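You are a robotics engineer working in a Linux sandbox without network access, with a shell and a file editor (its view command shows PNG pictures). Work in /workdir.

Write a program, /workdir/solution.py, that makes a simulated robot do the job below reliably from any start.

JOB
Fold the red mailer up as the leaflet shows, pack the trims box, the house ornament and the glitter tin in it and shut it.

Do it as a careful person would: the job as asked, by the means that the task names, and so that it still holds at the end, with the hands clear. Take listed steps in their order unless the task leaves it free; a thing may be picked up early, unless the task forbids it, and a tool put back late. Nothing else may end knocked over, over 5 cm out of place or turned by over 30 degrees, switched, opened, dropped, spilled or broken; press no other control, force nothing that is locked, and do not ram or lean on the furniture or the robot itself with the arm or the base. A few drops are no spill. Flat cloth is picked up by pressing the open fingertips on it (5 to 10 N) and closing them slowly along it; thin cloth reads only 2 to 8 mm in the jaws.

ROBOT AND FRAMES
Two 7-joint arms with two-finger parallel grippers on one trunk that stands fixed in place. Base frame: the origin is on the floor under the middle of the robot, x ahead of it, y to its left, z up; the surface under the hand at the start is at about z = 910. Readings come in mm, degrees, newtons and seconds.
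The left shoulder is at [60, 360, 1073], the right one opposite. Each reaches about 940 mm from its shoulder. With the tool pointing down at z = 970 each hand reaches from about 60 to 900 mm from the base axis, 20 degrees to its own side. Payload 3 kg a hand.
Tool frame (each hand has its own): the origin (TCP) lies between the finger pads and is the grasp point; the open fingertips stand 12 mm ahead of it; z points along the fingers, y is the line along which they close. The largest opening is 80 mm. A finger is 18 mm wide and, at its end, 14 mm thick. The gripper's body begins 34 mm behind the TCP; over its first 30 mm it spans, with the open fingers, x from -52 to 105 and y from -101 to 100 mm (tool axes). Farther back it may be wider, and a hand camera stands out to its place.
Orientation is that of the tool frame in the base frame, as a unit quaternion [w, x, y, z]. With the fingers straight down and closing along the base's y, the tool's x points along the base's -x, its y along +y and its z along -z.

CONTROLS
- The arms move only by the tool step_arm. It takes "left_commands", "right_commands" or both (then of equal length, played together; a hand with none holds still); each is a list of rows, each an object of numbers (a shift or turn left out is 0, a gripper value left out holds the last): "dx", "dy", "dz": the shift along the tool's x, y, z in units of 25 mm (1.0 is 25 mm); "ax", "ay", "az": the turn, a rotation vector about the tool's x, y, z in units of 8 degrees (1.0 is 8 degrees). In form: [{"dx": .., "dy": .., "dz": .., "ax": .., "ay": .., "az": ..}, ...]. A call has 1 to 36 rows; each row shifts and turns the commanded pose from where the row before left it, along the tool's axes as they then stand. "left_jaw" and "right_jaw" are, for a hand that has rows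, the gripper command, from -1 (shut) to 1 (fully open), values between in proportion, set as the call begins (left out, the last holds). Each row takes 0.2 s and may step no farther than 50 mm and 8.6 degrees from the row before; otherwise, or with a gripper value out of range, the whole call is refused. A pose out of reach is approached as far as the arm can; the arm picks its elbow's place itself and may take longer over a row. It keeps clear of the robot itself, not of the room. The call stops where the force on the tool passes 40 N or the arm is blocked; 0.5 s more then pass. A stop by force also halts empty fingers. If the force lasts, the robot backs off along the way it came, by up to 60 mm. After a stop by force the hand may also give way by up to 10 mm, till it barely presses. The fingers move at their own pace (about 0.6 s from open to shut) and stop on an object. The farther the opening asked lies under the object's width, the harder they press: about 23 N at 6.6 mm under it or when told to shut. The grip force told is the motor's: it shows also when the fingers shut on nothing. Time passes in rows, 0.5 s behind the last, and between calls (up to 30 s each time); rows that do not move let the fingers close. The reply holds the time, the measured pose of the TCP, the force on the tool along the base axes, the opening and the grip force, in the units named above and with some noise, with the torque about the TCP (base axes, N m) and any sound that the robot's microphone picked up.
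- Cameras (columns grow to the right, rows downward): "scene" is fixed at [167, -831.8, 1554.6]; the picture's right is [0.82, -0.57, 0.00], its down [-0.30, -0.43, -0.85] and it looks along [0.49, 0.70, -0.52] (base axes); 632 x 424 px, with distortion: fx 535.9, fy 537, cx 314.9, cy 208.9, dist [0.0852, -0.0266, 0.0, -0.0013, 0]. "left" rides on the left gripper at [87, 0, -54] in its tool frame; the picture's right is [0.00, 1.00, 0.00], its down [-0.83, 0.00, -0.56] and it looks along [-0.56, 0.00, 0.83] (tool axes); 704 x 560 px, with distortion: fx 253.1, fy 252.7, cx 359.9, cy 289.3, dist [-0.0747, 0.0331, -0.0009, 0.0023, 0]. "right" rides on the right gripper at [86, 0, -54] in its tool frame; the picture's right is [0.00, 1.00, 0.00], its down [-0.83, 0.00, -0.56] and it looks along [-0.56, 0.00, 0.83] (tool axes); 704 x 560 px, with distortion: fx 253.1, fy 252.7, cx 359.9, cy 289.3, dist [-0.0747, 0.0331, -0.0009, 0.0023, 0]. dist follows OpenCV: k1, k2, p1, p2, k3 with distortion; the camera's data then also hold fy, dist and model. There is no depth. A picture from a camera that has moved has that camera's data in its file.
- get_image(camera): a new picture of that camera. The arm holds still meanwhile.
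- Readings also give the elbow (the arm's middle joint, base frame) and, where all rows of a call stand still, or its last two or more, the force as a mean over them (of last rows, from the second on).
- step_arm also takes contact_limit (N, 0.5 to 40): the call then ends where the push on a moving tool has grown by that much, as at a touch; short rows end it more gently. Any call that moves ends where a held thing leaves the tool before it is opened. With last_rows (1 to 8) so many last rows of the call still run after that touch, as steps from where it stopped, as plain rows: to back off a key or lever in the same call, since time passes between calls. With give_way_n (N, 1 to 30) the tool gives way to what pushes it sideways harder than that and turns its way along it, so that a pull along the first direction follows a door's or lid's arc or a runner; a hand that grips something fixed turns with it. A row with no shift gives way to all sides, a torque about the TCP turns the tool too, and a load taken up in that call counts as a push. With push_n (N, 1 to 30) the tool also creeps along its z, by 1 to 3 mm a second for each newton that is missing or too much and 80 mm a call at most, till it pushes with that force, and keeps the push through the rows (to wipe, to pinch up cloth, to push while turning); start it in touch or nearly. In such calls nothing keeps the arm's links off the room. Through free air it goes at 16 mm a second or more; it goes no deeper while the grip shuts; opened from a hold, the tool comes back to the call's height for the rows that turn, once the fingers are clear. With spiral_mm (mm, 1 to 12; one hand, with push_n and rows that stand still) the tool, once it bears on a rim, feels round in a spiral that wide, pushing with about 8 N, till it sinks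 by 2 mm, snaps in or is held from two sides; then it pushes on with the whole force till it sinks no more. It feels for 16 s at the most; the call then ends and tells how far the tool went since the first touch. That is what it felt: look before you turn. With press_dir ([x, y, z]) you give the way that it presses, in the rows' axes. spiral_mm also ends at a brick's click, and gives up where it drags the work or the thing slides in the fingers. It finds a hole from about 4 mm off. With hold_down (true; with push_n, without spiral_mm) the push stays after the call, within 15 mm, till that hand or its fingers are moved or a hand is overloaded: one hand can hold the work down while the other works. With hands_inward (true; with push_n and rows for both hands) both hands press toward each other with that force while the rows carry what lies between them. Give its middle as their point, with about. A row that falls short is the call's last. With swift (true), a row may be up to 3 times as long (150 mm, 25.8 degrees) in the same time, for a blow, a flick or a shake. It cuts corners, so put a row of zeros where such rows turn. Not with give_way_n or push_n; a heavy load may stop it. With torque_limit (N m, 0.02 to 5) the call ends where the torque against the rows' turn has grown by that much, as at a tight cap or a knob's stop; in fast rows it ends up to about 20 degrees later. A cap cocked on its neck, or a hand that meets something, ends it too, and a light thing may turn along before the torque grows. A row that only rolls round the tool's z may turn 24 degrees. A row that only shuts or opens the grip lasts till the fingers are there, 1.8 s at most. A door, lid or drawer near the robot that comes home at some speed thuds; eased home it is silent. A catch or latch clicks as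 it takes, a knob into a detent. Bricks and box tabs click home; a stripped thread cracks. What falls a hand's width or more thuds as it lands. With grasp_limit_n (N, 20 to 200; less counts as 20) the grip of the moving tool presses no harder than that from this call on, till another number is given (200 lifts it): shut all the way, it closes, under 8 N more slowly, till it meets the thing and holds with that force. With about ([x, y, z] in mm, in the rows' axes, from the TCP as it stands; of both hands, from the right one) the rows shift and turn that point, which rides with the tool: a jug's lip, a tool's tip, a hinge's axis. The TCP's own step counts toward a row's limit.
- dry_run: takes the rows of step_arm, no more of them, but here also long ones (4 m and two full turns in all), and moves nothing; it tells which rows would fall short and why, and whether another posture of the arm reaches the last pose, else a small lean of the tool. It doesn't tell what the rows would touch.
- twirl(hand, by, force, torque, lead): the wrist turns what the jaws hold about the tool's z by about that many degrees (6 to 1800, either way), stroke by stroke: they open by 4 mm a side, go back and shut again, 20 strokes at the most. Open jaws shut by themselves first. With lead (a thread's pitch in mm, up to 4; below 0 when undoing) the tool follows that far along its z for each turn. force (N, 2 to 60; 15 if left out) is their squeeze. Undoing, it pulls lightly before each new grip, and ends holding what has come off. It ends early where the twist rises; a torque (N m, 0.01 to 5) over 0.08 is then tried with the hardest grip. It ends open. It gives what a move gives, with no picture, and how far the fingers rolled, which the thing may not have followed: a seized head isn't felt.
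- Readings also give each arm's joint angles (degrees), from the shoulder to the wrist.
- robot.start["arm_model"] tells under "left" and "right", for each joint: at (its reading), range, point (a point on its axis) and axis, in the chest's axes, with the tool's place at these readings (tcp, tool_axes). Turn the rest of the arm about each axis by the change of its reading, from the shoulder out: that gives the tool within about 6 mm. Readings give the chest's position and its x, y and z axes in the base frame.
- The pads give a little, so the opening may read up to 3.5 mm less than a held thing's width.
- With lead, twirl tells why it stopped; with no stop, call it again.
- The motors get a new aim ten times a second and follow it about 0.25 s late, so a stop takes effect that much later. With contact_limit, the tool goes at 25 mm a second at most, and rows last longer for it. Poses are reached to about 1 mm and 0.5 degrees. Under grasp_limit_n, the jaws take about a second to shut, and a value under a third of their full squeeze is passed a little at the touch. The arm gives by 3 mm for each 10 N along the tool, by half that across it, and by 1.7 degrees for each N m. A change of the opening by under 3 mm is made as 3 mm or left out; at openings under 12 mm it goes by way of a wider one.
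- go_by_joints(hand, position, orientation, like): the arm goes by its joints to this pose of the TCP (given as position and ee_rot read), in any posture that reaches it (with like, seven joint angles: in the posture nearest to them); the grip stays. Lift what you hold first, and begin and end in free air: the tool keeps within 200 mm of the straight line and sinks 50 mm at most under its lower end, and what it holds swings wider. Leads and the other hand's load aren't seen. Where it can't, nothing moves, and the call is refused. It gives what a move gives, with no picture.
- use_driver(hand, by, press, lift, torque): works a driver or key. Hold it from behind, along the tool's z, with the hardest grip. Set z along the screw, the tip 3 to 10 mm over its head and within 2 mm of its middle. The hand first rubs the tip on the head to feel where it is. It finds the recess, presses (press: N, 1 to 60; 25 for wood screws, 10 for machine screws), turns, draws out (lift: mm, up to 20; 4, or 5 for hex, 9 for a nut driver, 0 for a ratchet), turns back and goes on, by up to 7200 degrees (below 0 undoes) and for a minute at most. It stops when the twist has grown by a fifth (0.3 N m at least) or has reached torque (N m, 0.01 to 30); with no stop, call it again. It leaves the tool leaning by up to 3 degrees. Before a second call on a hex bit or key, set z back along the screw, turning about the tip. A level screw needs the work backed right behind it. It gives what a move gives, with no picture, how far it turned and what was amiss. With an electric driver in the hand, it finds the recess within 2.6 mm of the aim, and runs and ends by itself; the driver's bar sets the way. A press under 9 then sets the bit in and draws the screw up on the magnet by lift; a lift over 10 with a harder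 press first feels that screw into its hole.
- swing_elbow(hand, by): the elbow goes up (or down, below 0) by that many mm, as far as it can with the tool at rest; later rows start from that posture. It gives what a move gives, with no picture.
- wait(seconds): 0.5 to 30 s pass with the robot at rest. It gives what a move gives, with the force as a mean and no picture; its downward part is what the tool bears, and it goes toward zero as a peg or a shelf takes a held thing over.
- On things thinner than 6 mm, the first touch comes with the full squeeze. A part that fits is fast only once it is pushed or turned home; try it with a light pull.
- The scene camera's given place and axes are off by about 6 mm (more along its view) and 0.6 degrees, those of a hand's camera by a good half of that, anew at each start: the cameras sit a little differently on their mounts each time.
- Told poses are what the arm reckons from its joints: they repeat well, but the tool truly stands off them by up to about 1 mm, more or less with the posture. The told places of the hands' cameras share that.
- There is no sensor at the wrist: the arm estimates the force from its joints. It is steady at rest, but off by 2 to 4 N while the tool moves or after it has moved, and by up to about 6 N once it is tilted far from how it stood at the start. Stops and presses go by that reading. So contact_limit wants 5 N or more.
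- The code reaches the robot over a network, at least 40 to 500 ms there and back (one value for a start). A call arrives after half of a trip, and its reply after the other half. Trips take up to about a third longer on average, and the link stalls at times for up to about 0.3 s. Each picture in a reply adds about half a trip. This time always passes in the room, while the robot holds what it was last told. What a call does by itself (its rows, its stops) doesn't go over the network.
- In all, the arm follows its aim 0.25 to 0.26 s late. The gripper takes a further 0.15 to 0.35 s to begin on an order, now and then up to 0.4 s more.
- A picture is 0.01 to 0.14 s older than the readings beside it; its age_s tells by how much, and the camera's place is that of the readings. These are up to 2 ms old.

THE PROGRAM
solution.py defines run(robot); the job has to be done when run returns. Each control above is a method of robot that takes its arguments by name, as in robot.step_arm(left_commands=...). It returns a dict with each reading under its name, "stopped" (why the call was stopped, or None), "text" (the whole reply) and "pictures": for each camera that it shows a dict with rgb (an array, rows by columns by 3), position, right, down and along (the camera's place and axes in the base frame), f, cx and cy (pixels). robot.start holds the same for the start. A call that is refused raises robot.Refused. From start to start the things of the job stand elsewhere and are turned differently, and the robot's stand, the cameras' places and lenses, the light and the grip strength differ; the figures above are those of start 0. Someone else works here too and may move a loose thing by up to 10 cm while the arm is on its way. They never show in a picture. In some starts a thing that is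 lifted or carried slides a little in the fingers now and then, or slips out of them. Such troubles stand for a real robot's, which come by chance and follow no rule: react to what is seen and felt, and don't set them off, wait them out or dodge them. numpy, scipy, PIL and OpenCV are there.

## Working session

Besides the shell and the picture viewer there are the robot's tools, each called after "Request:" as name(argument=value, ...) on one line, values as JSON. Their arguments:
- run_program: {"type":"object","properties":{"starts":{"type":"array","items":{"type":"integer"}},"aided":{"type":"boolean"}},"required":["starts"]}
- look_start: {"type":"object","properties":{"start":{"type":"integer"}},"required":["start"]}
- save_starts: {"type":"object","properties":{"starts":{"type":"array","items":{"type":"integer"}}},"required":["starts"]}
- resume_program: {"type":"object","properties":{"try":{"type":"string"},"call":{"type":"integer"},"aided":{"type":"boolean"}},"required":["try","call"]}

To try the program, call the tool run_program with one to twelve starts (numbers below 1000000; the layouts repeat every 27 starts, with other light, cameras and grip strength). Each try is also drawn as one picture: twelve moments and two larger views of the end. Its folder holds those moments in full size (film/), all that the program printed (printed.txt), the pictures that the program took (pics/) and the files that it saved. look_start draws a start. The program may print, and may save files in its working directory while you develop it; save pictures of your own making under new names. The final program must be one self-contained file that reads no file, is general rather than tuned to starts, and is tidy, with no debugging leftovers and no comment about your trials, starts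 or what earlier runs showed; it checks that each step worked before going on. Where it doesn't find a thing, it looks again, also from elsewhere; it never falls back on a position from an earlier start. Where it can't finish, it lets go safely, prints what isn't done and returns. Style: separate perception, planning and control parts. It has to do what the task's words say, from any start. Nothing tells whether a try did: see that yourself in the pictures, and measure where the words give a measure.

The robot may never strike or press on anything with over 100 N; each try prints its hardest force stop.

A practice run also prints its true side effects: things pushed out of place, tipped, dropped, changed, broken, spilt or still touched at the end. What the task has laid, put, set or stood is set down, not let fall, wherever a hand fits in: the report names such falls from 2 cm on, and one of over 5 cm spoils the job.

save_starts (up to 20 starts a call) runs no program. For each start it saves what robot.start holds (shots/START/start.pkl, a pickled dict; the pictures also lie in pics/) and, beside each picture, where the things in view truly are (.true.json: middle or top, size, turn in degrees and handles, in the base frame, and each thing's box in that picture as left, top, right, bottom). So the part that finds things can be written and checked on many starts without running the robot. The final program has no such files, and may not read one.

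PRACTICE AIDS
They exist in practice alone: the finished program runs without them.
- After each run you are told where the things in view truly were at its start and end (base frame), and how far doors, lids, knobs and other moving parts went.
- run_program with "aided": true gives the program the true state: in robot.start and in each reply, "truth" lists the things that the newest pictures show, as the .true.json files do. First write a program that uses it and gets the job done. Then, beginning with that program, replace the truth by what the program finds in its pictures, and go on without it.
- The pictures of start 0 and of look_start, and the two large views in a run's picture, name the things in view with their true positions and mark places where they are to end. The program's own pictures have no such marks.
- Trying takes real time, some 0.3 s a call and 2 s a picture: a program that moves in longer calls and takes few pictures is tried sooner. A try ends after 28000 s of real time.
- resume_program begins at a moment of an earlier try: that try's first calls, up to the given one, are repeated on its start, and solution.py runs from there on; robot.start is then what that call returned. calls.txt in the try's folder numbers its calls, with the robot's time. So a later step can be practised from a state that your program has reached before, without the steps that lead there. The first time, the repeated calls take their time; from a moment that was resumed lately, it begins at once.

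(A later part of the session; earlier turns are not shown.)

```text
truly, parts that move: red mailer left front ear turns from 90 (shut) to 0 (open) degrees: -0 at the start, -27.9 to 127.4 on the way, 89.5 at the end; red mailer left outer wall turns from 90 (shut) to 0 (open) degrees: -0 at the start, -0.5 to 90.3 on the way, 89.6 at the end; red mailer left wall top turns from 90 (shut) to 0 (open) degrees: 0 at the start, 0 to 99.3 on the way, 93.7 at the end; red mailer left inner wall turns from 90 (shut) to 0 (open) degrees: 0 at the start, 0 to 108.9 on the way, 85.7 at the end; red mailer right wall top turns from 90 (shut) to 0 (open) degrees: 0 at the start, -0.5 to 98.6 on the way, 89.4 at the end; red mailer right outer wall turns from 90 (shut) to 0 (open) degrees: -0 at the start, -0 to 90.4 on the way, 89.6 at the end; red mailer right inner wall turns from 90 (shut) to 0 (open) degrees: 0 at the start, 0 to 109.4 on the way, 89.9 at the end; red mailer right back ear turns from 90 (shut) to 0 (open) degrees: 0 at the start, -23.5 to 131.1 on the way, 89.5 at the end
Trying to raise the back wall: the left hand missed the card.
Trying to pack the house ornament: a move of the right hand is out of reach.
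Trying to pack the house ornament: a move of the right hand is out of reach.
Trying to pack the house ornament: a move of the right hand is out of reach.
The mailer is folded, packed and shut.

start 148: the program ran to its end; ended at 1010 s after 696 calls; force stops 0; side effects: none; picture: runs/158_start148/film.png
truly, at the start (base frame, mm): red mailer middle [665.0, 127.0, 911.0], turned -57.0 degrees; trims box middle [809.0, -215.0, 919.0], turned -9.0 degrees; red mailer inside top [668.0, 129.0, 913.0], turned -57.0 degrees; house ornament middle [586.0, -210.0, 919.0], turned 132.0 degrees; glitter tin middle [722.0, -197.0, 919.0], turned -149.0 degrees; red mailer left outer wall middle [593.0, 238.0, 911.0], turned to -0.0 degrees (shut 90.0, open 0.0); red mailer left wall top middle [573.0, 270.0, 911.0], turned to 0.0 degrees (shut 90.0, open 0.0); red mailer left inner wall middle [553.0, 300.0, 911.0], turned to 0.0 degrees (shut 90.0, open 0.0); red mailer left front ear middle [528.0, 180.0, 911.0], turned to -0.0 degrees (shut 90.0, open 0.0); red mailer left back ear middle [673.0, 273.0, 911.0], turned to 0.0 degrees (shut 90.0, open 0.0); snowy tree middle [615.0, -307.0, 957.0], turned -90.0 degrees; red door gable middle [552.0, -400.0, 975.0], turned -135.0 degrees; snowy tree middle [668.0, -360.0, 957.0], turned -90.0 degrees; red mailer front wall middle [591.0, 79.0, 911.0], turned to 0.0 degrees (shut 90.0, open 0.0); red mailer back wall middle [739.0, 174.0, 911.0], turned to -0.0 degrees (shut 90.0, open 0.0); blue window gable middle [581.0, -430.0, 975.0], turned -135.0 degrees
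truly, at the end (base frame, mm): red mailer right wall top middle [577.0, 3.0, 980.0], turned to 88.3 degrees (shut 90.0, open 0.0); red mailer left wall top middle [576.0, 193.0, 980.0], turned to 88.9 degrees (shut 90.0, open 0.0); red mailer right front ear middle [547.0, 3.0, 944.0], turned to 89.5 degrees (shut 90.0, open 0.0); red mailer right lid wing middle [579.0, 11.0, 952.0], turned to 90.2 degrees (shut 90.0, open 0.0); red mailer left lid wing middle [578.0, 185.0, 952.0], turned to 89.3 degrees (shut 90.0, open 0.0); red mailer right outer wall middle [577.0, -1.0, 946.0], turned to 89.6 degrees (shut 90.0, open 0.0); red mailer left outer wall middle [576.0, 197.0, 946.0], turned to 89.6 degrees (shut 90.0, open 0.0); red mailer right inner wall middle [577.0, 7.0, 946.0], turned to 91.1 degrees (shut 90.0, open 0.0); red mailer left inner wall middle [576.0, 189.0, 946.0], turned to 90.5 degrees (shut 90.0, open 0.0); red mailer lid middle [577.0, 98.0, 977.0], turned to 91.4 degrees (shut 90.0, open 0.0); red mailer front wall middle [522.0, 98.0, 945.0], turned to 89.3 degrees (shut 90.0, open 0.0); red mailer back wall middle [630.0, 98.0, 946.0], turned to 91.1 degrees (shut 90.0, open 0.0); dishwasher tablet middle [670.0, 410.0, 917.0], turned -66.0 degrees; window wall middle [492.0, -340.0, 949.0], turned -135.0 degrees; snowy tree middle [615.0, -307.0, 957.0], turned -90.0 degrees; dishwasher program dial middle [503.0, 365.0, 797.0], turned to 0.0 degrees (shut 0.0, open 240.0)
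truly, parts that move: red mailer left outer wall turns from 90 (shut) to 0 (open) degrees: -0 at the start, -0 to 90.4 on the way, 89.6 at the end; red mailer left wall top turns from 90 (shut) to 0 (open) degrees: 0 at the start, 0 to 99.4 on the way, 88.9 at the end; red mailer left inner wall turns from 90 (shut) to 0 (open) degrees: 0 at the start, 0 to 110.3 on the way, 90.5 at the end; red mailer left front ear turns from 90 (shut) to 0 (open) degrees: -0 at the start, -28 to 123.6 on the way, 89.5 at the end; red mailer left back ear turns from 90 (shut) to 0 (open) degrees: 0 at the start, -30.2 to 134.9 on the way, 89.5 at the end; red mailer front wall turns from 90 (shut) to 0 (open) degrees: 0 at the start, 0 to 147.5 on the way, 89.3 at the end; red mailer back wall turns from 90 (shut) to 0 (open) degrees: -0 at the start, -0.1 to 149.6 on the way, 91.1 at the end; red mailer right front ear turns from 90 (shut) to 0 (open) degrees: -0 at the start, -28 to 124 on the way, 89.5 at the end
The mailer is folded, packed and shut.

start 149: the program ran to its end; ended at 1173 s after 640 calls; force stops 0; side effects: none; picture: runs/158_start149/film.png
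truly, at the start (base frame, mm): red mailer middle [617.0, 52.0, 911.0], turned -106.0 degrees; trims box middle [737.0, -217.0, 919.0], turned -51.0 degrees; red mailer inside top [621.0, 51.0, 913.0], turned -106.0 degrees; house ornament middle [526.0, -265.0, 919.0], turned 9.0 degrees; glitter tin middle [631.0, -259.0, 919.0], turned 67.0 degrees; snowy tree middle [565.0, -357.0, 957.0], turned -90.0 degrees; red mailer left outer wall middle [654.0, 180.0, 911.0], turned to -0.0 degrees (shut 90.0, open 0.0); red mailer left front ear middle [567.0, 191.0, 911.0], turned to -0.0 degrees (shut 90.0, open 0.0); red door gable middle [502.0, -450.0, 975.0], turned -135.0 degrees; red mailer left wall top middle [664.0, 216.0, 911.0], turned to 0.0 degrees (shut 90.0, open 0.0); window wall middle [472.0, -420.0, 949.0], turned -135.0 degrees; snowy tree middle [618.0, -410.0, 957.0], turned -90.0 degrees; red mailer front wall middle [533.0, 77.0, 911.0], turned to 0.0 degrees (shut 90.0, open 0.0); window wall middle [442.0, -390.0, 949.0], turned -135.0 degrees; blue window gable middle [531.0, -479.0, 975.0], turned -135.0 degrees; red mailer left inner wall middle [674.0, 251.0, 911.0], turned to 0.0 degrees (shut 90.0, open 0.0)
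truly, at the end (base frame, mm): red mailer right wall top middle [572.0, -16.0, 980.0], turned to 87.6 degrees (shut 90.0, open 0.0); red mailer left wall top middle [570.0, 174.0, 979.0], turned to 91.3 degrees (shut 90.0, open 0.0); red mailer right front ear middle [542.0, -16.0, 944.0], turned to 89.5 degrees (shut 90.0, open 0.0); red mailer left front ear middle [540.0, 174.0, 944.0], turned to 89.5 degrees (shut 90.0, open 0.0); red mailer right lid wing middle [574.0, -7.0, 952.0], turned to 92.2 degrees (shut 90.0, open 0.0); red mailer right outer wall middle [572.0, -19.0, 946.0], turned to 89.6 degrees (shut 90.0, open 0.0); red mailer left lid wing middle [572.0, 165.0, 952.0], turned to 93.1 degrees (shut 90.0, open 0.0); red mailer right inner wall middle [572.0, -12.0, 946.0], turned to 91.8 degrees (shut 90.0, open 0.0); red mailer left outer wall middle [570.0, 178.0, 946.0], turned to 89.6 degrees (shut 90.0, open 0.0); red mailer left inner wall middle [570.0, 171.0, 946.0], turned to 88.1 degrees (shut 90.0, open 0.0); red mailer lid middle [572.0, 79.0, 977.0], turned to 91.5 degrees (shut 90.0, open 0.0); red mailer front wall middle [517.0, 79.0, 945.0], turned to 89.3 degrees (shut 90.0, open 0.0); dishwasher tablet middle [620.0, 360.0, 917.0], turned -66.0 degrees; dishwasher tablet middle [635.0, 420.0, 917.0], turned -78.0 degrees; dishwasher program dial middle [453.0, 315.0, 797.0], turned to 0.0 degrees (shut 0.0, open 240.0); snowy tree middle [565.0, -357.0, 957.0], turned -90.0 degrees
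truly, parts that move: red mailer left outer wall turns from 90 (shut) to 0 (open) degrees: -0 at the start, -0.2 to 90.4 on the way, 89.6 at the end; red mailer left front ear turns from 90 (shut) to 0 (open) degrees: -0 at the start, -28.4 to 125.4 on the way, 89.5 at the end; red mailer left wall top turns from 90 (shut) to 0 (open) degrees: 0 at the start, 0 to 99.4 on the way, 91.3 at the end; red mailer front wall turns from 90 (shut) to 0 (open) degrees: 0 at the start, 0 to 147.5 on the way, 89.3 at the end; red mailer left inner wall turns from 90 (shut) to 0 (open) degrees: 0 at the start, 0 to 109.9 on the way, 88.1 at the end; red mailer right back ear turns from 90 (shut) to 0 (open) degrees: 0 at the start, -25.2 to 131.6 on the way, 89.5 at the end; red mailer right wall top turns from 90 (shut) to 0 (open) degrees: 0 at the start, -0.6 to 98.7 on the way, 87.6 at the end; red mailer right outer wall turns from 90 (shut) to 0 (open) degrees: -0 at the start, -0.5 to 90.4 on the way, 89.6 at the end
The mailer is folded, packed and shut.

start 151: the program ran to its end; ended at 976 s after 664 calls; force stops 0; side effects: none; picture: runs/158_start151/film.png
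truly, at the start (base frame, mm): red mailer middle [607.0, 12.0, 911.0], turned -52.0 degrees; trims box middle [613.0, -273.0, 919.0], turned 170.0 degrees; red mailer inside top [610.0, 15.0, 913.0], turned -52.0 degrees; house ornament middle [515.0, -197.0, 919.0], turned 136.0 degrees; glitter tin middle [749.0, -239.0, 919.0], turned 114.0 degrees; red mailer left back ear middle [603.0, 159.0, 911.0], turned to 0.0 degrees (shut 90.0, open 0.0); red mailer left lid wing middle [676.0, 208.0, 911.0], turned to 0.0 degrees (shut 90.0, open 0.0); red door gable middle [452.0, -500.0, 975.0], turned -135.0 degrees; snowy tree middle [515.0, -407.0, 957.0], turned -90.0 degrees; blue window gable middle [481.0, -529.0, 975.0], turned -135.0 degrees; dishwasher tablet middle [570.0, 310.0, 917.0], turned -66.0 degrees; red mailer left outer wall middle [526.0, 117.0, 911.0], turned to -0.0 degrees (shut 90.0, open 0.0); red mailer left wall top middle [503.0, 147.0, 911.0], turned to 0.0 degrees (shut 90.0, open 0.0); snowy tree middle [568.0, -460.0, 957.0], turned -90.0 degrees; window wall middle [422.0, -470.0, 949.0], turned -135.0 degrees; red mailer left inner wall middle [481.0, 176.0, 911.0], turned to 0.0 degrees (shut 90.0, open 0.0)
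truly, at the end (base frame, mm): red mailer left wall top middle [520.0, 146.0, 979.0], turned to 94.8 degrees (shut 90.0, open 0.0); red mailer right wall top middle [518.0, -44.0, 980.0], turned to 87.7 degrees (shut 90.0, open 0.0); red mailer left front ear middle [489.0, 146.0, 944.0], turned to 89.5 degrees (shut 90.0, open 0.0); red mailer left lid wing middle [521.0, 137.0, 953.0], turned to 91.2 degrees (shut 90.0, open 0.0); red mailer right lid wing middle [520.0, -36.0, 953.0], turned to 89.4 degrees (shut 90.0, open 0.0); red mailer left outer wall middle [520.0, 149.0, 946.0], turned to 89.6 degrees (shut 90.0, open 0.0); red mailer right outer wall middle [518.0, -48.0, 946.0], turned to 89.6 degrees (shut 90.0, open 0.0); red mailer left inner wall middle [520.0, 143.0, 945.0], turned to 85.4 degrees (shut 90.0, open 0.0); red mailer right inner wall middle [518.0, -41.0, 946.0], turned to 91.7 degrees (shut 90.0, open 0.0); red mailer lid middle [519.0, 51.0, 978.0], turned to 90.8 degrees (shut 90.0, open 0.0); red mailer front wall middle [465.0, 51.0, 945.0], turned to 89.2 degrees (shut 90.0, open 0.0); red mailer tuck flap middle [468.0, 51.0, 945.0], turned to 88.8 degrees (shut 90.0, open 0.0); dishwasher tablet middle [572.0, 311.0, 917.0], turned -61.0 degrees; dishwasher tablet middle [585.0, 370.0, 917.0], turned -78.0 degrees; dishwasher program dial middle [403.0, 265.0, 797.0], turned to 0.0 degrees (shut 0.0, open 240.0); dishwasher tablet middle [570.0, 430.0, 917.0], turned -90.0 degrees
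truly, parts that move: red mailer left back ear turns from 90 (shut) to 0 (open) degrees: 0 at the start, -26.4 to 135.7 on the way, 89.5 at the end; red mailer left lid wing turns from 90 (shut) to 0 (open) degrees: 0 at the start, -0.7 to 172 on the way, 91.2 at the end; red mailer left outer wall turns from 90 (shut) to 0 (open) degrees: -0 at the start, -0 to 90.4 on the way, 89.6 at the end; red mailer left wall top turns from 90 (shut) to 0 (open) degrees: 0 at the start, 0 to 99.4 on the way, 94.8 at the end; red mailer left inner wall turns from 90 (shut) to 0 (open) degrees: 0 at the start, 0 to 109.2 on the way, 85.4 at the end; red mailer right front ear turns from 90 (shut) to 0 (open) degrees: -0 at the start, -28.4 to 125 on the way, 89.5 at the end; red mailer right outer wall turns from 90 (shut) to 0 (open) degrees: -0 at the start, -1.9 to 90.4 on the way, 89.6 at the end; red mailer right wall top turns from 90 (shut) to 0 (open) degrees: 0 at the start, -0.5 to 89.6 on the way, 87.7 at the end
The mailer is folded, packed and shut.

start 152: the program ran to its end; ended at 1007 s after 682 calls; force stops 0; side effects: none; picture: runs/158_start152/film.png
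truly, at the start (base frame, mm): red mailer middle [667.0, 75.0, 911.0], turned -53.0 degrees; trims box middle [633.0, -287.0, 919.0], turned 147.0 degrees; red mailer inside top [670.0, 78.0, 913.0], turned -53.0 degrees; house ornament middle [512.0, -226.0, 919.0], turned 91.0 degrees; glitter tin middle [638.0, -144.0, 919.0], turned -151.0 degrees; snowy tree middle [515.0, -357.0, 957.0], turned -90.0 degrees; red door gable middle [452.0, -450.0, 975.0], turned -135.0 degrees; red mailer left outer wall middle [586.0, 181.0, 911.0], turned to -0.0 degrees (shut 90.0, open 0.0); blue window gable middle [481.0, -479.0, 975.0], turned -135.0 degrees; snowy tree middle [568.0, -410.0, 957.0], turned -90.0 degrees; red mailer left front ear middle [526.0, 117.0, 911.0], turned to -0.0 degrees (shut 90.0, open 0.0); window wall middle [422.0, -420.0, 949.0], turned -135.0 degrees; red mailer left back ear middle [664.0, 222.0, 911.0], turned to 0.0 degrees (shut 90.0, open 0.0); red mailer left wall top middle [564.0, 210.0, 911.0], turned to 0.0 degrees (shut 90.0, open 0.0); red mailer front wall middle [597.0, 22.0, 911.0], turned to 0.0 degrees (shut 90.0, open 0.0); red mailer back wall middle [737.0, 129.0, 911.0], turned to -0.0 degrees (shut 90.0, open 0.0)
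truly, at the end (base frame, mm): red mailer right wall top middle [533.0, -15.0, 980.0], turned to 86.9 degrees (shut 90.0, open 0.0); red mailer left wall top middle [513.0, 174.0, 980.0], turned to 88.8 degrees (shut 90.0, open 0.0); red mailer right lid wing middle [534.0, -7.0, 953.0], turned to 90.8 degrees (shut 90.0, open 0.0); red mailer right outer wall middle [534.0, -18.0, 946.0], turned to 89.6 degrees (shut 90.0, open 0.0); red mailer left lid wing middle [515.0, 166.0, 953.0], turned to 90.2 degrees (shut 90.0, open 0.0); red mailer right inner wall middle [533.0, -11.0, 946.0], turned to 92.5 degrees (shut 90.0, open 0.0); red mailer left outer wall middle [512.0, 177.0, 946.0], turned to 89.6 degrees (shut 90.0, open 0.0); red mailer left inner wall middle [513.0, 170.0, 946.0], turned to 90.6 degrees (shut 90.0, open 0.0); red mailer lid middle [523.0, 80.0, 978.0], turned to 90.6 degrees (shut 90.0, open 0.0); red mailer front wall middle [469.0, 74.0, 945.0], turned to 89.2 degrees (shut 90.0, open 0.0); red mailer tuck flap middle [472.0, 74.0, 946.0], turned to 89.0 degrees (shut 90.0, open 0.0); dishwasher tablet middle [570.0, 360.0, 917.0], turned -66.0 degrees; snowy tree middle [515.0, -357.0, 957.0], turned -90.0 degrees; dishwasher tablet middle [585.0, 420.0, 917.0], turned -78.0 degrees; dishwasher program dial middle [403.0, 315.0, 797.0], turned to 0.0 degrees (shut 0.0, open 240.0); window wall middle [392.0, -390.0, 949.0], turned -135.0 degrees
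truly, parts that move: red mailer left outer wall turns from 90 (shut) to 0 (open) degrees: -0 at the start, -0 to 90.4 on the way, 89.6 at the end; red mailer left front ear turns from 90 (shut) to 0 (open) degrees: -0 at the start, -28.1 to 122.7 on the way, 89.5 at the end; red mailer left back ear turns from 90 (shut) to 0 (open) degrees: 0 at the start, -22.7 to 132.4 on the way, 89.5 at the end; red mailer left wall top turns from 90 (shut) to 0 (open) degrees: 0 at the start, 0 to 99.1 on the way, 88.8 at the end; red mailer front wall turns from 90 (shut) to 0 (open) degrees: 0 at the start, 0 to 147.5 on the way, 89.2 at the end; red mailer back wall turns from 90 (shut) to 0 (open) degrees: -0 at the start, -0.1 to 146.9 on the way, 91.1 at the end; red mailer right front ear turns from 90 (shut) to 0 (open) degrees: -0 at the start, -28.1 to 124.7 on the way, 89.5 at the end; red mailer left inner wall turns from 90 (shut) to 0 (open) degrees: 0 at the start, 0 to 109.6 on the way, 90.6 at the end
The mailer is folded, packed and shut.

start 153: the program ran to its end; ended at 1059 s after 616 calls; force stops 0; side effects: none; picture: runs/158_start153/film.png
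truly, at the start (base frame, mm): red mailer middle [577.0, 135.0, 911.0], turned -74.0 degrees; trims box middle [751.0, -64.0, 919.0], turned -100.0 degrees; red mailer inside top [581.0, 136.0, 913.0], turned -74.0 degrees; house ornament middle [500.0, -110.0, 919.0], turned 30.0 degrees; glitter tin middle [661.0, -161.0, 919.0], turned -16.0 degrees; snowy tree middle [565.0, -257.0, 957.0], turned -90.0 degrees; snowy tree middle [618.0, -310.0, 957.0], turned -90.0 degrees; red door gable middle [502.0, -350.0, 975.0], turned -135.0 degrees; red mailer left front ear middle [461.0, 226.0, 911.0], turned to -0.0 degrees (shut 90.0, open 0.0); window wall middle [472.0, -320.0, 949.0], turned -135.0 degrees; red mailer left outer wall middle [541.0, 262.0, 911.0], turned to -0.0 degrees (shut 90.0, open 0.0); blue window gable middle [531.0, -380.0, 975.0], turned -135.0 degrees; window wall middle [442.0, -290.0, 949.0], turned -135.0 degrees; red mailer front wall middle [492.0, 111.0, 911.0], turned to 0.0 degrees (shut 90.0, open 0.0); red mailer left wall top middle [530.0, 298.0, 911.0], turned to 0.0 degrees (shut 90.0, open 0.0); wall holder middle [487.0, -335.0, 919.0], turned -135.0 degrees
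truly, at the end (base frame, mm): red mailer left wall top middle [560.0, 197.0, 980.0], turned to 89.4 degrees (shut 90.0, open 0.0); red mailer right wall top middle [563.0, 6.0, 980.0], turned to 87.2 degrees (shut 90.0, open 0.0); red mailer left front ear middle [530.0, 196.0, 944.0], turned to 89.5 degrees (shut 90.0, open 0.0); red mailer left lid wing middle [562.0, 187.0, 952.0], turned to 92.7 degrees (shut 90.0, open 0.0); red mailer right lid wing middle [564.0, 16.0, 952.0], turned to 92.1 degrees (shut 90.0, open 0.0); red mailer left outer wall middle [560.0, 200.0, 946.0], turned to 89.6 degrees (shut 90.0, open 0.0); red mailer right outer wall middle [563.0, 3.0, 946.0], turned to 89.6 degrees (shut 90.0, open 0.0); red mailer right inner wall middle [563.0, 10.0, 946.0], turned to 92.2 degrees (shut 90.0, open 0.0); red mailer left inner wall middle [560.0, 193.0, 946.0], turned to 90.0 degrees (shut 90.0, open 0.0); red mailer lid middle [562.0, 102.0, 977.0], turned to 91.5 degrees (shut 90.0, open 0.0); red mailer front wall middle [507.0, 101.0, 945.0], turned to 89.3 degrees (shut 90.0, open 0.0); window wall middle [442.0, -290.0, 949.0], turned -135.0 degrees; red mailer back wall middle [615.0, 102.0, 946.0], turned to 91.0 degrees (shut 90.0, open 0.0); snowy tree middle [565.0, -257.0, 957.0], turned -90.0 degrees; window wall middle [472.0, -320.0, 949.0], turned -135.0 degrees; red door gable middle [502.0, -350.0, 975.0], turned -135.0 degrees
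truly, parts that move: red mailer left front ear turns from 90 (shut) to 0 (open) degrees: -0 at the start, -28 to 126.1 on the way, 89.5 at the end; red mailer left outer wall turns from 90 (shut) to 0 (open) degrees: -0 at the start, -0 to 90.3 on the way, 89.6 at the end; red mailer front wall turns from 90 (shut) to 0 (open) degrees: 0 at the start, 0 to 147.4 on the way, 89.3 at the end; red mailer left wall top turns from 90 (shut) to 0 (open) degrees: 0 at the start, 0 to 99.3 on the way, 89.4 at the end; red mailer right outer wall turns from 90 (shut) to 0 (open) degrees: -0 at the start, -1.3 to 90.4 on the way, 89.6 at the end; red mailer left back ear turns from 90 (shut) to 0 (open) degrees: 0 at the start, -26.5 to 134.9 on the way, 89.5 at the end; red mailer right wall top turns from 90 (shut) to 0 (open) degrees: 0 at the start, -0.5 to 98.7 on the way, 87.2 at the end; red mailer right inner wall turns from 90 (shut) to 0 (open) degrees: 0 at the start, 0 to 111.2 on the way, 92.2 at the end
The mailer is folded, packed and shut.

start 154: the program ran to its end; ended at 1344 s after 894 calls; force stops 0; side effects: none; picture: runs/158_start154/film.png
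truly, at the start (base frame, mm): red mailer middle [689.0, 215.0, 911.0], turned -141.0 degrees; trims box middle [748.0, -203.0, 919.0], turned -134.0 degrees; red mailer inside top [691.0, 212.0, 913.0], turned -141.0 degrees; house ornament middle [573.0, -214.0, 919.0], turned -128.0 degrees; glitter tin middle [601.0, -102.0, 919.0], turned -153.0 degrees; snowy tree middle [565.0, -307.0, 957.0], turned -90.0 degrees; snowy tree middle [618.0, -360.0, 957.0], turned -90.0 degrees; red mailer right front ear middle [542.0, 208.0, 911.0], turned to -0.0 degrees (shut 90.0, open 0.0); red door gable middle [502.0, -400.0, 975.0], turned -135.0 degrees; red mailer right outer wall middle [586.0, 132.0, 911.0], turned to -0.0 degrees (shut 90.0, open 0.0); red mailer front wall middle [634.0, 284.0, 911.0], turned to 0.0 degrees (shut 90.0, open 0.0); blue window gable middle [531.0, -430.0, 975.0], turned -135.0 degrees; red mailer right wall top middle [557.0, 109.0, 911.0], turned to 0.0 degrees (shut 90.0, open 0.0); window wall middle [472.0, -370.0, 949.0], turned -135.0 degrees; window wall middle [442.0, -340.0, 949.0], turned -135.0 degrees; red mailer right inner wall middle [528.0, 86.0, 911.0], turned to 0.0 degrees (shut 90.0, open 0.0)
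truly, at the end (base frame, mm): red mailer middle [560.0, 100.0, 911.0], turned -89.0 degrees; red mailer left wall top middle [559.0, 195.0, 980.0], turned to 89.5 degrees (shut 90.0, open 0.0); red mailer right wall top middle [561.0, 4.0, 980.0], turned to 88.2 degrees (shut 90.0, open 0.0); red mailer left front ear middle [528.0, 194.0, 944.0], turned to 89.5 degrees (shut 90.0, open 0.0); red mailer left lid wing middle [560.0, 186.0, 953.0], turned to 90.8 degrees (shut 90.0, open 0.0); red mailer right lid wing middle [562.0, 13.0, 953.0], turned to 90.8 degrees (shut 90.0, open 0.0); red mailer left outer wall middle [559.0, 198.0, 946.0], turned to 89.6 degrees (shut 90.0, open 0.0); red mailer right outer wall middle [561.0, 1.0, 946.0], turned to 89.6 degrees (shut 90.0, open 0.0); red mailer left inner wall middle [559.0, 191.0, 946.0], turned to 89.9 degrees (shut 90.0, open 0.0); red mailer right inner wall middle [561.0, 8.0, 946.0], turned to 91.2 degrees (shut 90.0, open 0.0); red mailer lid middle [560.0, 100.0, 978.0], turned to 90.6 degrees (shut 90.0, open 0.0); red mailer front wall middle [505.0, 99.0, 945.0], turned to 89.2 degrees (shut 90.0, open 0.0); red mailer tuck flap middle [508.0, 99.0, 946.0], turned to 89.1 degrees (shut 90.0, open 0.0); dishwasher tablet middle [620.0, 410.0, 917.0], turned -66.0 degrees; window wall middle [442.0, -340.0, 949.0], turned -135.0 degrees; snowy tree middle [565.0, -307.0, 957.0], turned -90.0 degrees
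truly, parts that move: red mailer right front ear turns from 90 (shut) to 0 (open) degrees: -0 at the start, -28.8 to 126 on the way, 89.5 at the end; red mailer right outer wall turns from 90 (shut) to 0 (open) degrees: -0 at the start, -1.1 to 90.4 on the way, 89.6 at the end; red mailer front wall turns from 90 (shut) to 0 (open) degrees: 0 at the start, 0 to 147.7 on the way, 89.2 at the end; red mailer right wall top turns from 90 (shut) to 0 (open) degrees: 0 at the start, -0.4 to 98.2 on the way, 88.2 at the end; red mailer right inner wall turns from 90 (shut) to 0 (open) degrees: 0 at the start, 0 to 109.8 on the way, 91.2 at the end; red mailer right back ear turns from 90 (shut) to 0 (open) degrees: 0 at the start, -25.4 to 134.5 on the way, 89.5 at the end; red mailer right lid wing turns from 90 (shut) to 0 (open) degrees: 0 at the start, -1.1 to 172 on the way, 90.8 at the end; red mailer left front ear turns from 90 (shut) to 0 (open) degrees: -0 at the start, -28.8 to 120.9 on the way, 89.5 at the end
Trying to pack the trims box: the thing left the fingers.
Trying to pack the trims box: there is no room to take the trims box.
Trying to pack the trims box: there is no room to take the trims box.
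Trying to pack the house ornament: the thing left the fingers.
The mailer is folded, packed and shut.
```

View /workdir/runs/158_start142/film.png

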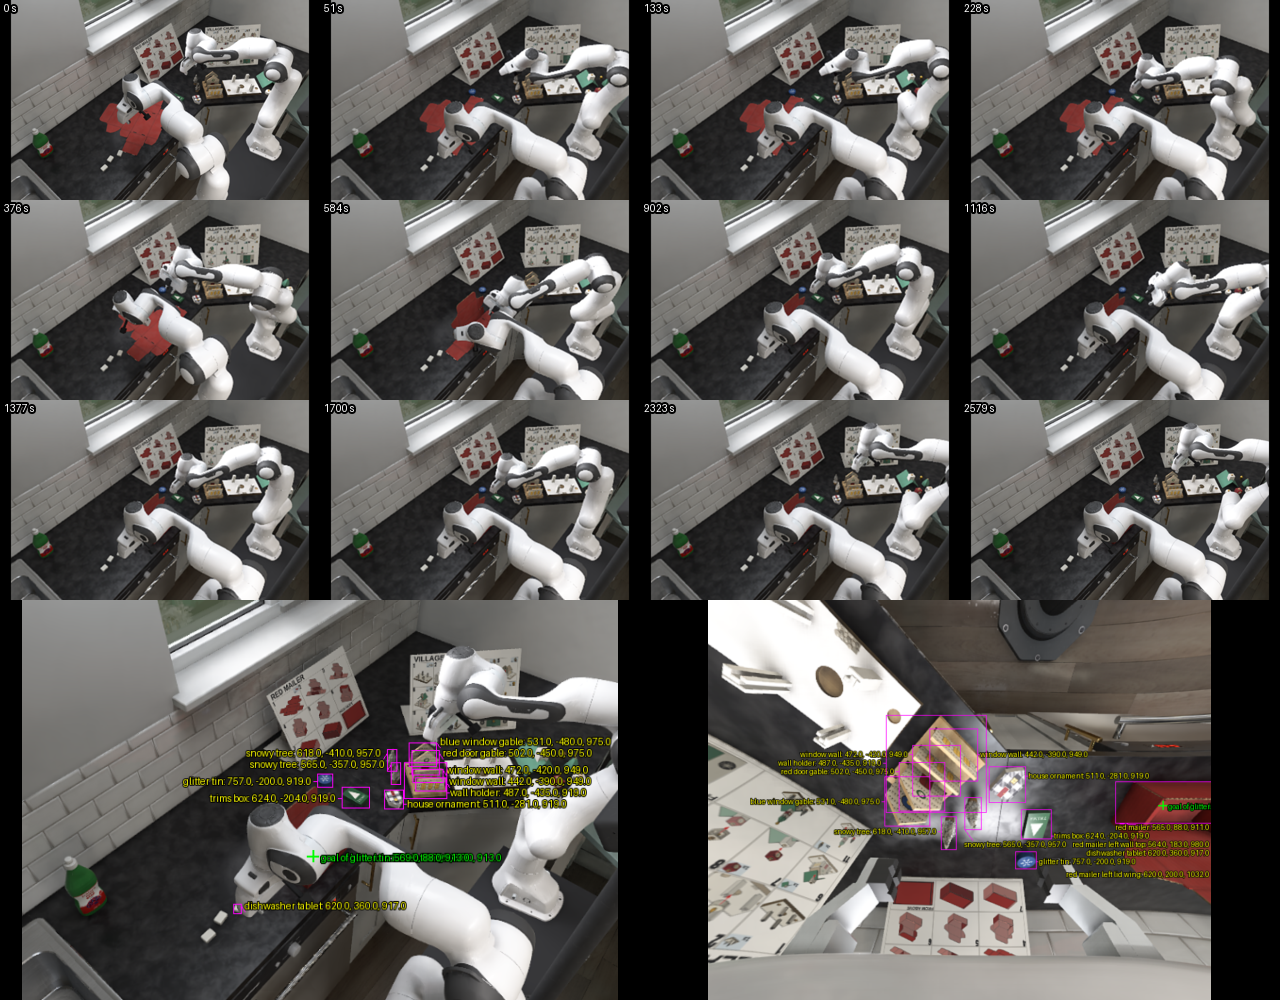

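```bash
cd /workdir && cp main.py main_v158.py && cat src/p6_job.py
```

```text
# =================================================================================================
# The job
# =================================================================================================

OTHER = {"right": "left", "left": "right"}
SURVEY = ((0, 70, -100, 20, 240), (-40, 80, -160, 32, 230), (-40, 170, 115, -20, 250))
SEARCH = ((600, -150), (720, -50), (520, -280), (620, 250), (700, -300), (700, 400))


class Worker:
    """Looks and moves relative to the mailer. A left hand's poses are the right one's, mirrored."""

    def __init__(self, robot):
        self.arms, self.world = Arms(robot), World(910.0)
        self.room = self.work_pose = None
        self.setbacks = 0                        # how often the present step has gone wrong
        self.cramps = 0                          # and how often that was for lack of room or reach

    def at(self, hand, pose):
        return self.world.mailer @ mirrored(pose, SIDES[hand])

    def go(self, hand, *poses, jaw=None, **options):
        self.arms.move({hand: [self.at(hand, pose) for pose in poses]},
                       None if jaw is None else {hand: jaw}, **options)

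    def go_both(self, **paths):
        self.arms.move({hand: [self.at(hand, pose) for pose in poses] for hand, poses in paths.items()})

    def here(self, hand, measured=False):
        pose = self.arms.pose(hand) if measured else self.arms.aim[hand]
        return mirrored(inverse(self.world.mailer) @ pose, SIDES[hand])

    def approach(self, hand, *poses, jaw):
        """From free air to the first pose, which the hand turns for in the lobby, and on."""
        self.go(hand, make_pose(LOBBY, poses[0]), jaw=jaw)
        self.arms.forget(hand)
        self.go(hand, *poses, settle=True)

    def retire(self, hand, lookout=LOOKOUTS[0]):
        """From free air to the lookout."""
        here = self.here(hand)
        if np.abs(here - lookout).max() > 12:
            far = np.linalg.norm(here[:3, 3] - LOOKOUTS[0][:3, 3]) > 70
            lobby = make_pose((*LOBBY[:2], max(LOBBY[2], here[2, 3])), here)
            self.go(hand, *[lobby] * int(far), lookout, lookout)
        self.arms.forget(hand)
        self.arms.take_posture(hand, ELBOW_UP)

    def look(self, moved=None):
        """Brings the hands to their lookouts and measures the mailer, with more views if it isn't as
        expected. moved: crease: the angle it should now have."""
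        world, views, moved = self.world, [], moved or {}
        suspects = sorted(CREASES, key=lambda name: name not in moved) if self.setbacks else moved
        for lookout, cameras in zip(LOOKOUTS, (SIDES, (*SIDES, "scene"))):
            for hand in SIDES:
                self.retire(hand, lookout)
            views += [self.arms.view(camera) for camera in cameras]
            state, share = world.track(views, moved, suspects)
            if share > 0.62 and all(abs(state[name] - moved.get(name, world.state[name])) < 15 for name in CREASES):
                break
        if share < 0.6:
            raise Trouble("the mailer isn't seen as it should be")
        world.accept(state)
        world.track_packed(views)

    def drift(self, *hands):
        """How far the hands' cameras show the mailer off its place, and the share of its rims found."""
        state, share = self.world.locate([self.arms.view(hand) for hand in hands], self.world.state)
        return np.linalg.norm(mailer_pose(state)[:3, 3] - self.world.mailer[:3, 3]), share

    def check_place(self, *hands):
        """Makes sure, just before a touch, that the mailer is still where it was measured."""
        distance, share = self.drift(*hands)
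        if share > 0.55 and distance > 6:
            raise Trouble("the mailer has moved")
        if share < 0.35 and not self.setbacks:
            raise Trouble("the mailer isn't seen where it was")

    def shut_on_card(self, hand, least=1.5, most=8.0):
        if not least < self.arms.set_jaws(hand, 0) < most:
            raise Trouble(f"the {hand} hand missed the card")

    def hold_front(self, hand, u, height=34.0, pitch=0.0):
        """Pinches the front wall. Gives the hand's pose."""
        pose = front_pinch(u, self.world.state["front"], height, pitch)
        self.approach(hand, make_pose((u + 20, FRONT_V - 10, 160), pose), raised(pose, 70), jaw=36)
        self.check_place(hand)
        self.go(hand, pose, step=15, settle=True)
        self.shut_on_card(hand)
        return pose

    def hold_side(self, hand):
        """Pinches the hand's own side wall, once that is rolled in. Gives the hand's pose."""
        self.approach(hand, shift(x=60) @ backed(SIDE_HOLD, 90), backed(SIDE_HOLD, 60), jaw=34)
        self.check_place(hand)
        self.go(hand, SIDE_HOLD, step=15, settle=True)
        self.shut_on_card(hand, 5, 13)
        return SIDE_HOLD

    def let_go(self, hand, opening=30.0, distance=60.0):
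        self.arms.set_jaws(hand, opening, rows=3)
        self.go(hand, backed(self.here(hand), distance))
        self.arms.forget(hand)

    def hold_down(self, hand, pose, force=25.0):
        self.arms.press(hand, self.at(hand, pose), force)

    def crease(self, hand, wall, pose_at, tool_point, angles, goal):
        """Presses a wall on through the angles till it is at the goal or resists. Gives the last."""
        for angle in angles:
            self.go(hand, pose_at(angle), pose_at(angle))
            if fold_reached(self.here(hand, True), tool_point, wall) > goal or self.arms.force(hand)[2] > 20:
                break
        return angle

    def require(self, names, least, most=180):
        for name in names:
            if not least <= self.world.state[name] <= most:
                raise Trouble(f"the {name} stands at {self.world.state[name]:.0f} degrees")


class Layout(Worker):
    """Surveys the counter, moves the things about and lays the blank out at the counter's edge."""

    def overlook(self, station):
        """Both hands look at the flat blank from one of the survey's stations."""
        ahead, aside, azimuth, pitch, distance = station
        x, y, z = np.clip(apply(self.world.mailer, BLANK_MIDDLE), (520, 0, 0), (640, 180, 2000))
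        poses = {hand: placed((x + ahead, y - side * aside, z), downward(side * azimuth, pitch), (0, 0, distance))
                 for hand, side in SIDES.items()}
        self.travel(**poses)
        return [self.arms.view(hand) for hand in SIDES]

    def travel(self, **poses):
        """Up, over and down."""
        aim = self.arms.aim
        self.arms.move({hand: [risen(hand, aim[hand], 0.9 * max(pose[2, 3] - aim[hand][2, 3], 0)), pose, pose, pose]
                        for hand, pose in poses.items()}, settle=True)
        self.arms.forget(*poses)

    def stand_by(self, hand, aside=380):
        self.travel(**{hand: placed((430, 10 - aside * SIDES[hand], self.world.state["z"] + 290), downward(180))})

    def glance(self, place, azimuth, pitch, y):
        """A view from a place overhead, in a list: by the hand that works at that y, or else by the
        other one. The list is empty if neither gets there."""
        for hand in sorted(SIDES, key=lambda hand: SIDES[hand] * (y - 150)):
            with suppress(OutOfReach):
                self.stand_by(OTHER[hand])
                self.travel(**{hand: placed(place, downward(azimuth * SIDES[hand], pitch))})
                return [self.arms.view(hand)]
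        return []

    def survey(self):
        world = self.world
        first = [self.arms.view(*pair) for pair in self.arms.robot.start["pictures"].items()]
        world.state, _ = search_blank(first, world.state)
        views = [view for station in SURVEY for view in self.overlook(station)] + [self.arms.view("scene")]
        world.state, _ = search_blank(views, world.state)
        if not world.calibrate(views):
            raise Trouble("the flat blank wasn't found")
        edge = find_counter_edge(views + first, world.state)
        if edge is None:
            raise Trouble("the counter's edge wasn't found")
        for aside in (190, 380):
            self.stand_by("right", aside)
            views.append(self.arms.view("right"))
        for name in world.find_things(views, THINGS):
            views += self.seek(name)
        self.room = Room(carve_heights(views + first, world.state), world.state["z"], edge).without(world.things)
        self.work_pose = choose_work_pose(self.room)

    def seek(self, name):
        """Looks for a thing from above, where it was last and here and there. Gives the views."""
        world, views, stations = self.world, [], list(SEARCH)
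        if name in world.things:
            x, y = world.things[name][:2, 3]
            stations.insert(0, (min(x - 30, 700), y))
        for x, y in stations:
            latest = self.glance((x, y, world.state["z"] + 290), 180, 10, y)
            views += latest
            if found := latest and not world.find_things(latest, [name]):
                break
        if found or name in world.things and world.find_fallen(views, name):
            near = self.look_down(name)          # in a single view a thing on its edge can pass for a flat one
            if found and world.track_thing(near, name) or world.find_fallen(near, name):
                return views
        raise Trouble(f"the {name} wasn't found")

    def look_down(self, name):
        """Two views straight down, beside a thing."""
        x, y, z = self.world.things[name][:3, 3]
        views = [view for ahead, aside in ((-50, -50), (0, 50))
                 for view in self.glance((min(x + ahead, 790), y + aside, z + 260), -20, -35, y)]
        if not views:
            raise OutOfReach(f"no hand gets over the {name}")
        return views

    def look_round(self, name):
        """Sees more exactly how much room there is round a thing."""
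        views, state = self.look_down(name), self.world.state
        self.room = self.room.lowered(np.minimum(carve_heights(views, state),
                                                 slope_heights(views, state, self.world.things[name][:2, 3])))
        if not self.world.track_thing(views, name):
            self.seek(name)

    def look_at_blank(self):
        views = self.overlook(SURVEY[0])
        state, share = self.world.locate(views, self.world.state)
        if share < 0.7:
            views += self.overlook(SURVEY[1])
            state, share = self.world.locate(views, search_blank(views, state)[0])
        if share < 0.6:
            raise Trouble("the flat blank wasn't found")
        self.world.expect(mailer_pose(state))

    def room_for(self, name, state=None, but=None):
        """The room with the mailer and the other things in it."""
        others = {other: pose for other, pose in self.world.things.items() if other not in (name, but)}
        return self.room.holding(others, state or self.world.state)

    def routes(self, name, hand, end, points, loaded=False):
        """Ways for the hand to a pose, the best first."""
        start, places = self.arms.aim[hand], [LOBBY]
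        if loaded:
            places += itertools.product((190, 240, 290), (-25, 30), (start[2, 3] - self.room.z, 115))
        detours = [apply(self.world.mailer, np.multiply(place, (side, 1, 1))) for place in places
                   for side in (1, -1) if place is LOBBY or side * (self.world.state["y"] - start[1, 3]) > 0]
        ways = plan_routes(self.room_for(name), hand, start, end, points, [start[:3, 3]] * loaded + detours, loaded)
        return [poses for cost, poses in ways if cost < ways[0][0] + 8]

    def choose_grasp(self, name, plain, sequel=None):
        """The hand, its grasp in the thing's frame and its way there; None if none has room.
        sequel(hand, grasp): the ranked ways to go on from a grasp."""
        pose = self.world.things[name]
        grasps = plan_grasps(self.room_for(name), name, pose, plain)
        if sequel:
            grasps = ranked([(cost + way[0], hand, grasp) for cost, hand, grasp in thinned(grasps, pose)
                             for way in sequel(hand, grasp)[:1]], np.inf)
        for _, hand, grasp in grasps[:12]:
            self.stand_by(OTHER[hand])
            route = self.routes(name, hand, way_down(pose @ grasp)[0], hand_points(GRASP_OPENING))[0]
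            if self.arms.reaches({hand: route + way_down(pose @ grasp)}):
                return hand, grasp, route
        return None

    def come_over(self, hand, name, route, opening):
        """Takes the route to above a thing. Tells whether that is still where it was."""
        before = self.world.things[name]
        self.arms.move({hand: [*route, route[-1]]}, {hand: opening}, settle=True)
        self.arms.forget(hand)
        if not self.world.track_thing([self.arms.view(hand)], name):
            self.seek(name)
            return False
        return displacement(name, before, self.world.things[name]) < 10

    def pick_up(self, name, plain, sequel=None):
        """Takes a thing, with a plain grasp or with any; makes room for that first if need be.
        Gives the hand and its pose in the thing's frame."""
        looked, wary = False, True
        for _ in range(8):
            if self.world.standing_height(name):
                self.topple(name)
            elif choice := self.choose_grasp(name, plain, sequel):
                hand, grasp, route = choice
                if not self.come_over(hand, name, route, GRASP_OPENING):
                    continue
                try:
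                    if self.grip(hand, name, grasp, wary):
                        return hand, grasp
                    wary = False
                except Blocked:
                    self.map_obstacle(hand, name)
            elif not looked:
                self.look_round(name)
                looked = True
            elif plain and self.choose_grasp(name, False):
                self.park(name, self.room.reserving([], self.work_pose))
            else:
                self.make_room(name)
        raise Trouble(f"the {name} could not be taken")

    def grip(self, hand, name, grasp, wary):
        """From above a thing down to it and, with it, up a little. Tells whether it was caught.
        wary: a last look from close by has to show it in its place."""
        arms, world, place = self.arms, self.world, self.world.things[name]
        above, near, pose = way_down(place @ grasp)
        arms.move({hand: [near]}, step=10, contact_limit=12, settle=True)
        if not wary or world.track_thing([arms.view(hand)], name) and displacement(name, place, world.things[name]) < 8:
            arms.move({hand: [pose]}, step=8, contact_limit=12)
            if 44 < arms.set_jaws(hand, 0, rows=5) < 64:
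                arms.move({hand: [raised(pose, 10), near]}, step=15, carrying=True)
                return True
            arms.set_jaws(hand, GRASP_OPENING)
        arms.move({hand: [near, above]}, step=20)
        arms.forget(hand)
        return False

    def map_obstacle(self, hand, name):
        """What stopped a hand over a thing may stand under either end of the gripper. A look tells."""
        ends = [[(x, y * side, -40) for x, y in ((-19, 60), (19, 60), (19, 101), (-19, 101))] for side in (1, -1)]
        self.room = self.room.filled(apply(self.arms.pose(hand), ends))
        print(f"The {hand} hand met something beside the {name}.")
        self.arms.go_back()
        self.look_round(name)

    def make_room(self, name):
        """Takes away a neighbour that hems a thing in, or else pushes the thing."""
        things = self.world.things
        distances = {other: np.linalg.norm(things[other][:3, 3] - things[name][:3, 3]) for other in things
                     if other != name and other not in self.world.packed}
        neighbour = next((other for other in sorted(distances, key=distances.get)
                          if distances[other] < 170 and self.choose_grasp(other, False)), None)
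        helps = neighbour and plan_grasps(self.room_for(name, None, neighbour), name, things[name], False)
        if not helps and self.push_free(name):
            return
        if not neighbour:
            raise OutOfReach(f"there is no room to take the {name}")
        self.park(neighbour, self.room.reserving([], self.work_pose, things[name]))

    def push_free(self, name):
        """Pushes a thing that is hemmed in to where it can be taken. Tells whether there is a way."""
        for _, hand, poses, end in plan_pushes(self.room_for(name), name, self.world.things[name])[:10]:
            if self.push(name, hand, poses):
                self.world.things[name] = end
                self.seek(name)
                return True
        return False

    def topple(self, name):
        """Lays a thing flat that has come to stand on an edge."""
        ways = plan_topples(self.room_for(name), name, self.world.things[name], self.world.standing_height(name))
        if not any(self.push(name, hand, poses) for _, hand, poses in ways[:10]):
            raise OutOfReach(f"there is no room to lay the {name} flat")
        self.seek(name)

    def push(self, name, hand, poses):
        """Takes the shut fingers down to the first pose, through the others and up, if the arm can."""
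        arms = self.arms
        self.stand_by(OTHER[hand])
        route = self.routes(name, hand, raised(way_down(poses[0])[0], 30), hand_points(0))[0]
        if not arms.reaches({hand: route + poses}):
            return False
        arms.move({hand: route}, {hand: 0}, settle=True)
        arms.move({hand: way_down(poses[0])}, step=10)
        arms.move({hand: poses}, step=5)
        arms.move({hand: way_down(poses[-2])[::-1]}, step=15, settle=True)
        arms.forget(hand)
        return True

    def carry(self, hand, name, grasp, *poses):
        load = apply(inverse(grasp), thing_points(name) - (0, 0, 8))
        routes = self.routes(name, hand, poses[0], np.vstack([hand_points(50), load]), loaded=True)
        route = next((route for route in routes[:8] if self.arms.reaches({hand: route})), routes[0])
        self.arms.move({hand: [*route, *poses[1:], poses[-1]]}, step=25, carrying=True, settle=True)

    def park(self, name, taken):
        """Sets a thing down where it is out of the way and easy to take."""
        arms, things = self.arms, self.world.things

        def spots(hand, grasp):
            later = self.room_for(name, open_box(self.work_pose))
            return plan_parking(self.room_for(name), later, taken, name, things[name], hand, grasp)

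        hand, grasp = self.pick_up(name, False, spots)
        spot = next((spot for _, spot in spots(hand, grasp)[:10] if arms.reaches({hand: way_down(spot @ grasp)})),
                    things[name])
        above, near, pose = way_down(spot @ grasp)
        self.carry(hand, name, grasp, near)
        arms.move({hand: [raised(pose, 0.7)] * 2}, step=8, carrying=True)
        arms.set_jaws(hand, GRASP_OPENING)
        arms.forget(hand)
        things[name] = spot
        self.come_over(hand, name, [near, above], GRASP_OPENING)

    def lay_out(self):
        """Clears the way and slides the blank till its front wall stands out over the edge."""
        for name in THINGS if self.setbacks else ():
            self.seek(name)
        seen, unsettled = False, set() if self.setbacks else set(THINGS)
        for _ in range(24):
            off = inverse(self.work_pose) @ self.world.mailer
            arrived = abs(off[0, 3]) < 12 and -10 < off[1, 3] < 3 and abs(yaw_of(off)) < 2
            path = [self.world.mailer] if arrived else plan_slide(self.room, self.world.mailer, self.work_pose)
            taken = self.room.reserving(path, self.work_pose)
            gaps = {name: taken.clearance([pose], thing_points(name))[0] for name, pose in self.world.things.items()}
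            movers = [name for name in sorted(gaps, key=gaps.get)
                      if gaps[name] < 4 or arrived and name in unsettled and self.is_awkward(name)]
            if movers:
                self.park(movers[0], taken)
                unsettled.discard(movers[0])
                seen = False
            elif not seen:
                self.look_at_blank()
                seen = True
            elif arrived:
                return
            else:
                self.slide(path)
                seen = False
        raise Trouble("the blank didn't get to the counter's edge")

    def is_awkward(self, name):
        """Whether a thing will be hard to take once the box stands in the arm's way."""
        later = self.room_for(name, open_box(self.room.handy_pose(self.work_pose[1, 3])))
        return not ranked(plan_grasps(later, name, self.world.things[name], False), 2)

    def slide(self, path):
        """Slides the blank along as much of the path as the hands can with one hold, and as it follows."""
        arms = self.arms

        def cage(poses, gap, height=0.0):
            return {hand: [raised(pose @ notch_pose(*notch, gap), height) for pose in poses]
                    for hand, notch in notches.items()}

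        for count, notches in plan_strokes(self.room.holding(self.world.things), path)[:8]:
            above, stroke = cage(path[:1], 5, 60), cage([*path[:count:3], path[count - 1]], 0)
            if arms.reaches({hand: above[hand] + stroke[hand] for hand in SIDES}):
                break
        else:
            raise OutOfReach("the blank can't be slid from where it lies")
        arms.move(cage(path[:1] * 3, 5, 60), dict.fromkeys(SIDES, NOTCH_OPENING), settle=True)
        arms.forget(*SIDES)
        self.check_place(*SIDES)
        try:
            arms.move(cage(path[:1], 5, 5), step=15, settle=True)
            arms.move(cage(path[:1], 5, -0.4), step=2)
            arms.move(cage(path[:1], 0.8, -0.4), step=3)
            for stage in np.array_split(np.array(path[:count]), 1 + count // 5):
                arms.move(cage(stage, 0.8, -0.4), step=9, contact_limit=22)
                self.world.expect(stage[-1])
                if self.drift(*SIDES)[0] > 10:
                    break
            arms.move(cage(stage[-1:], 2, 6), step=3)
        finally:
            arms.move({hand: [raised(arms.aim[hand], 55)] for hand in SIDES}, step=20)
            arms.forget(*SIDES)
```

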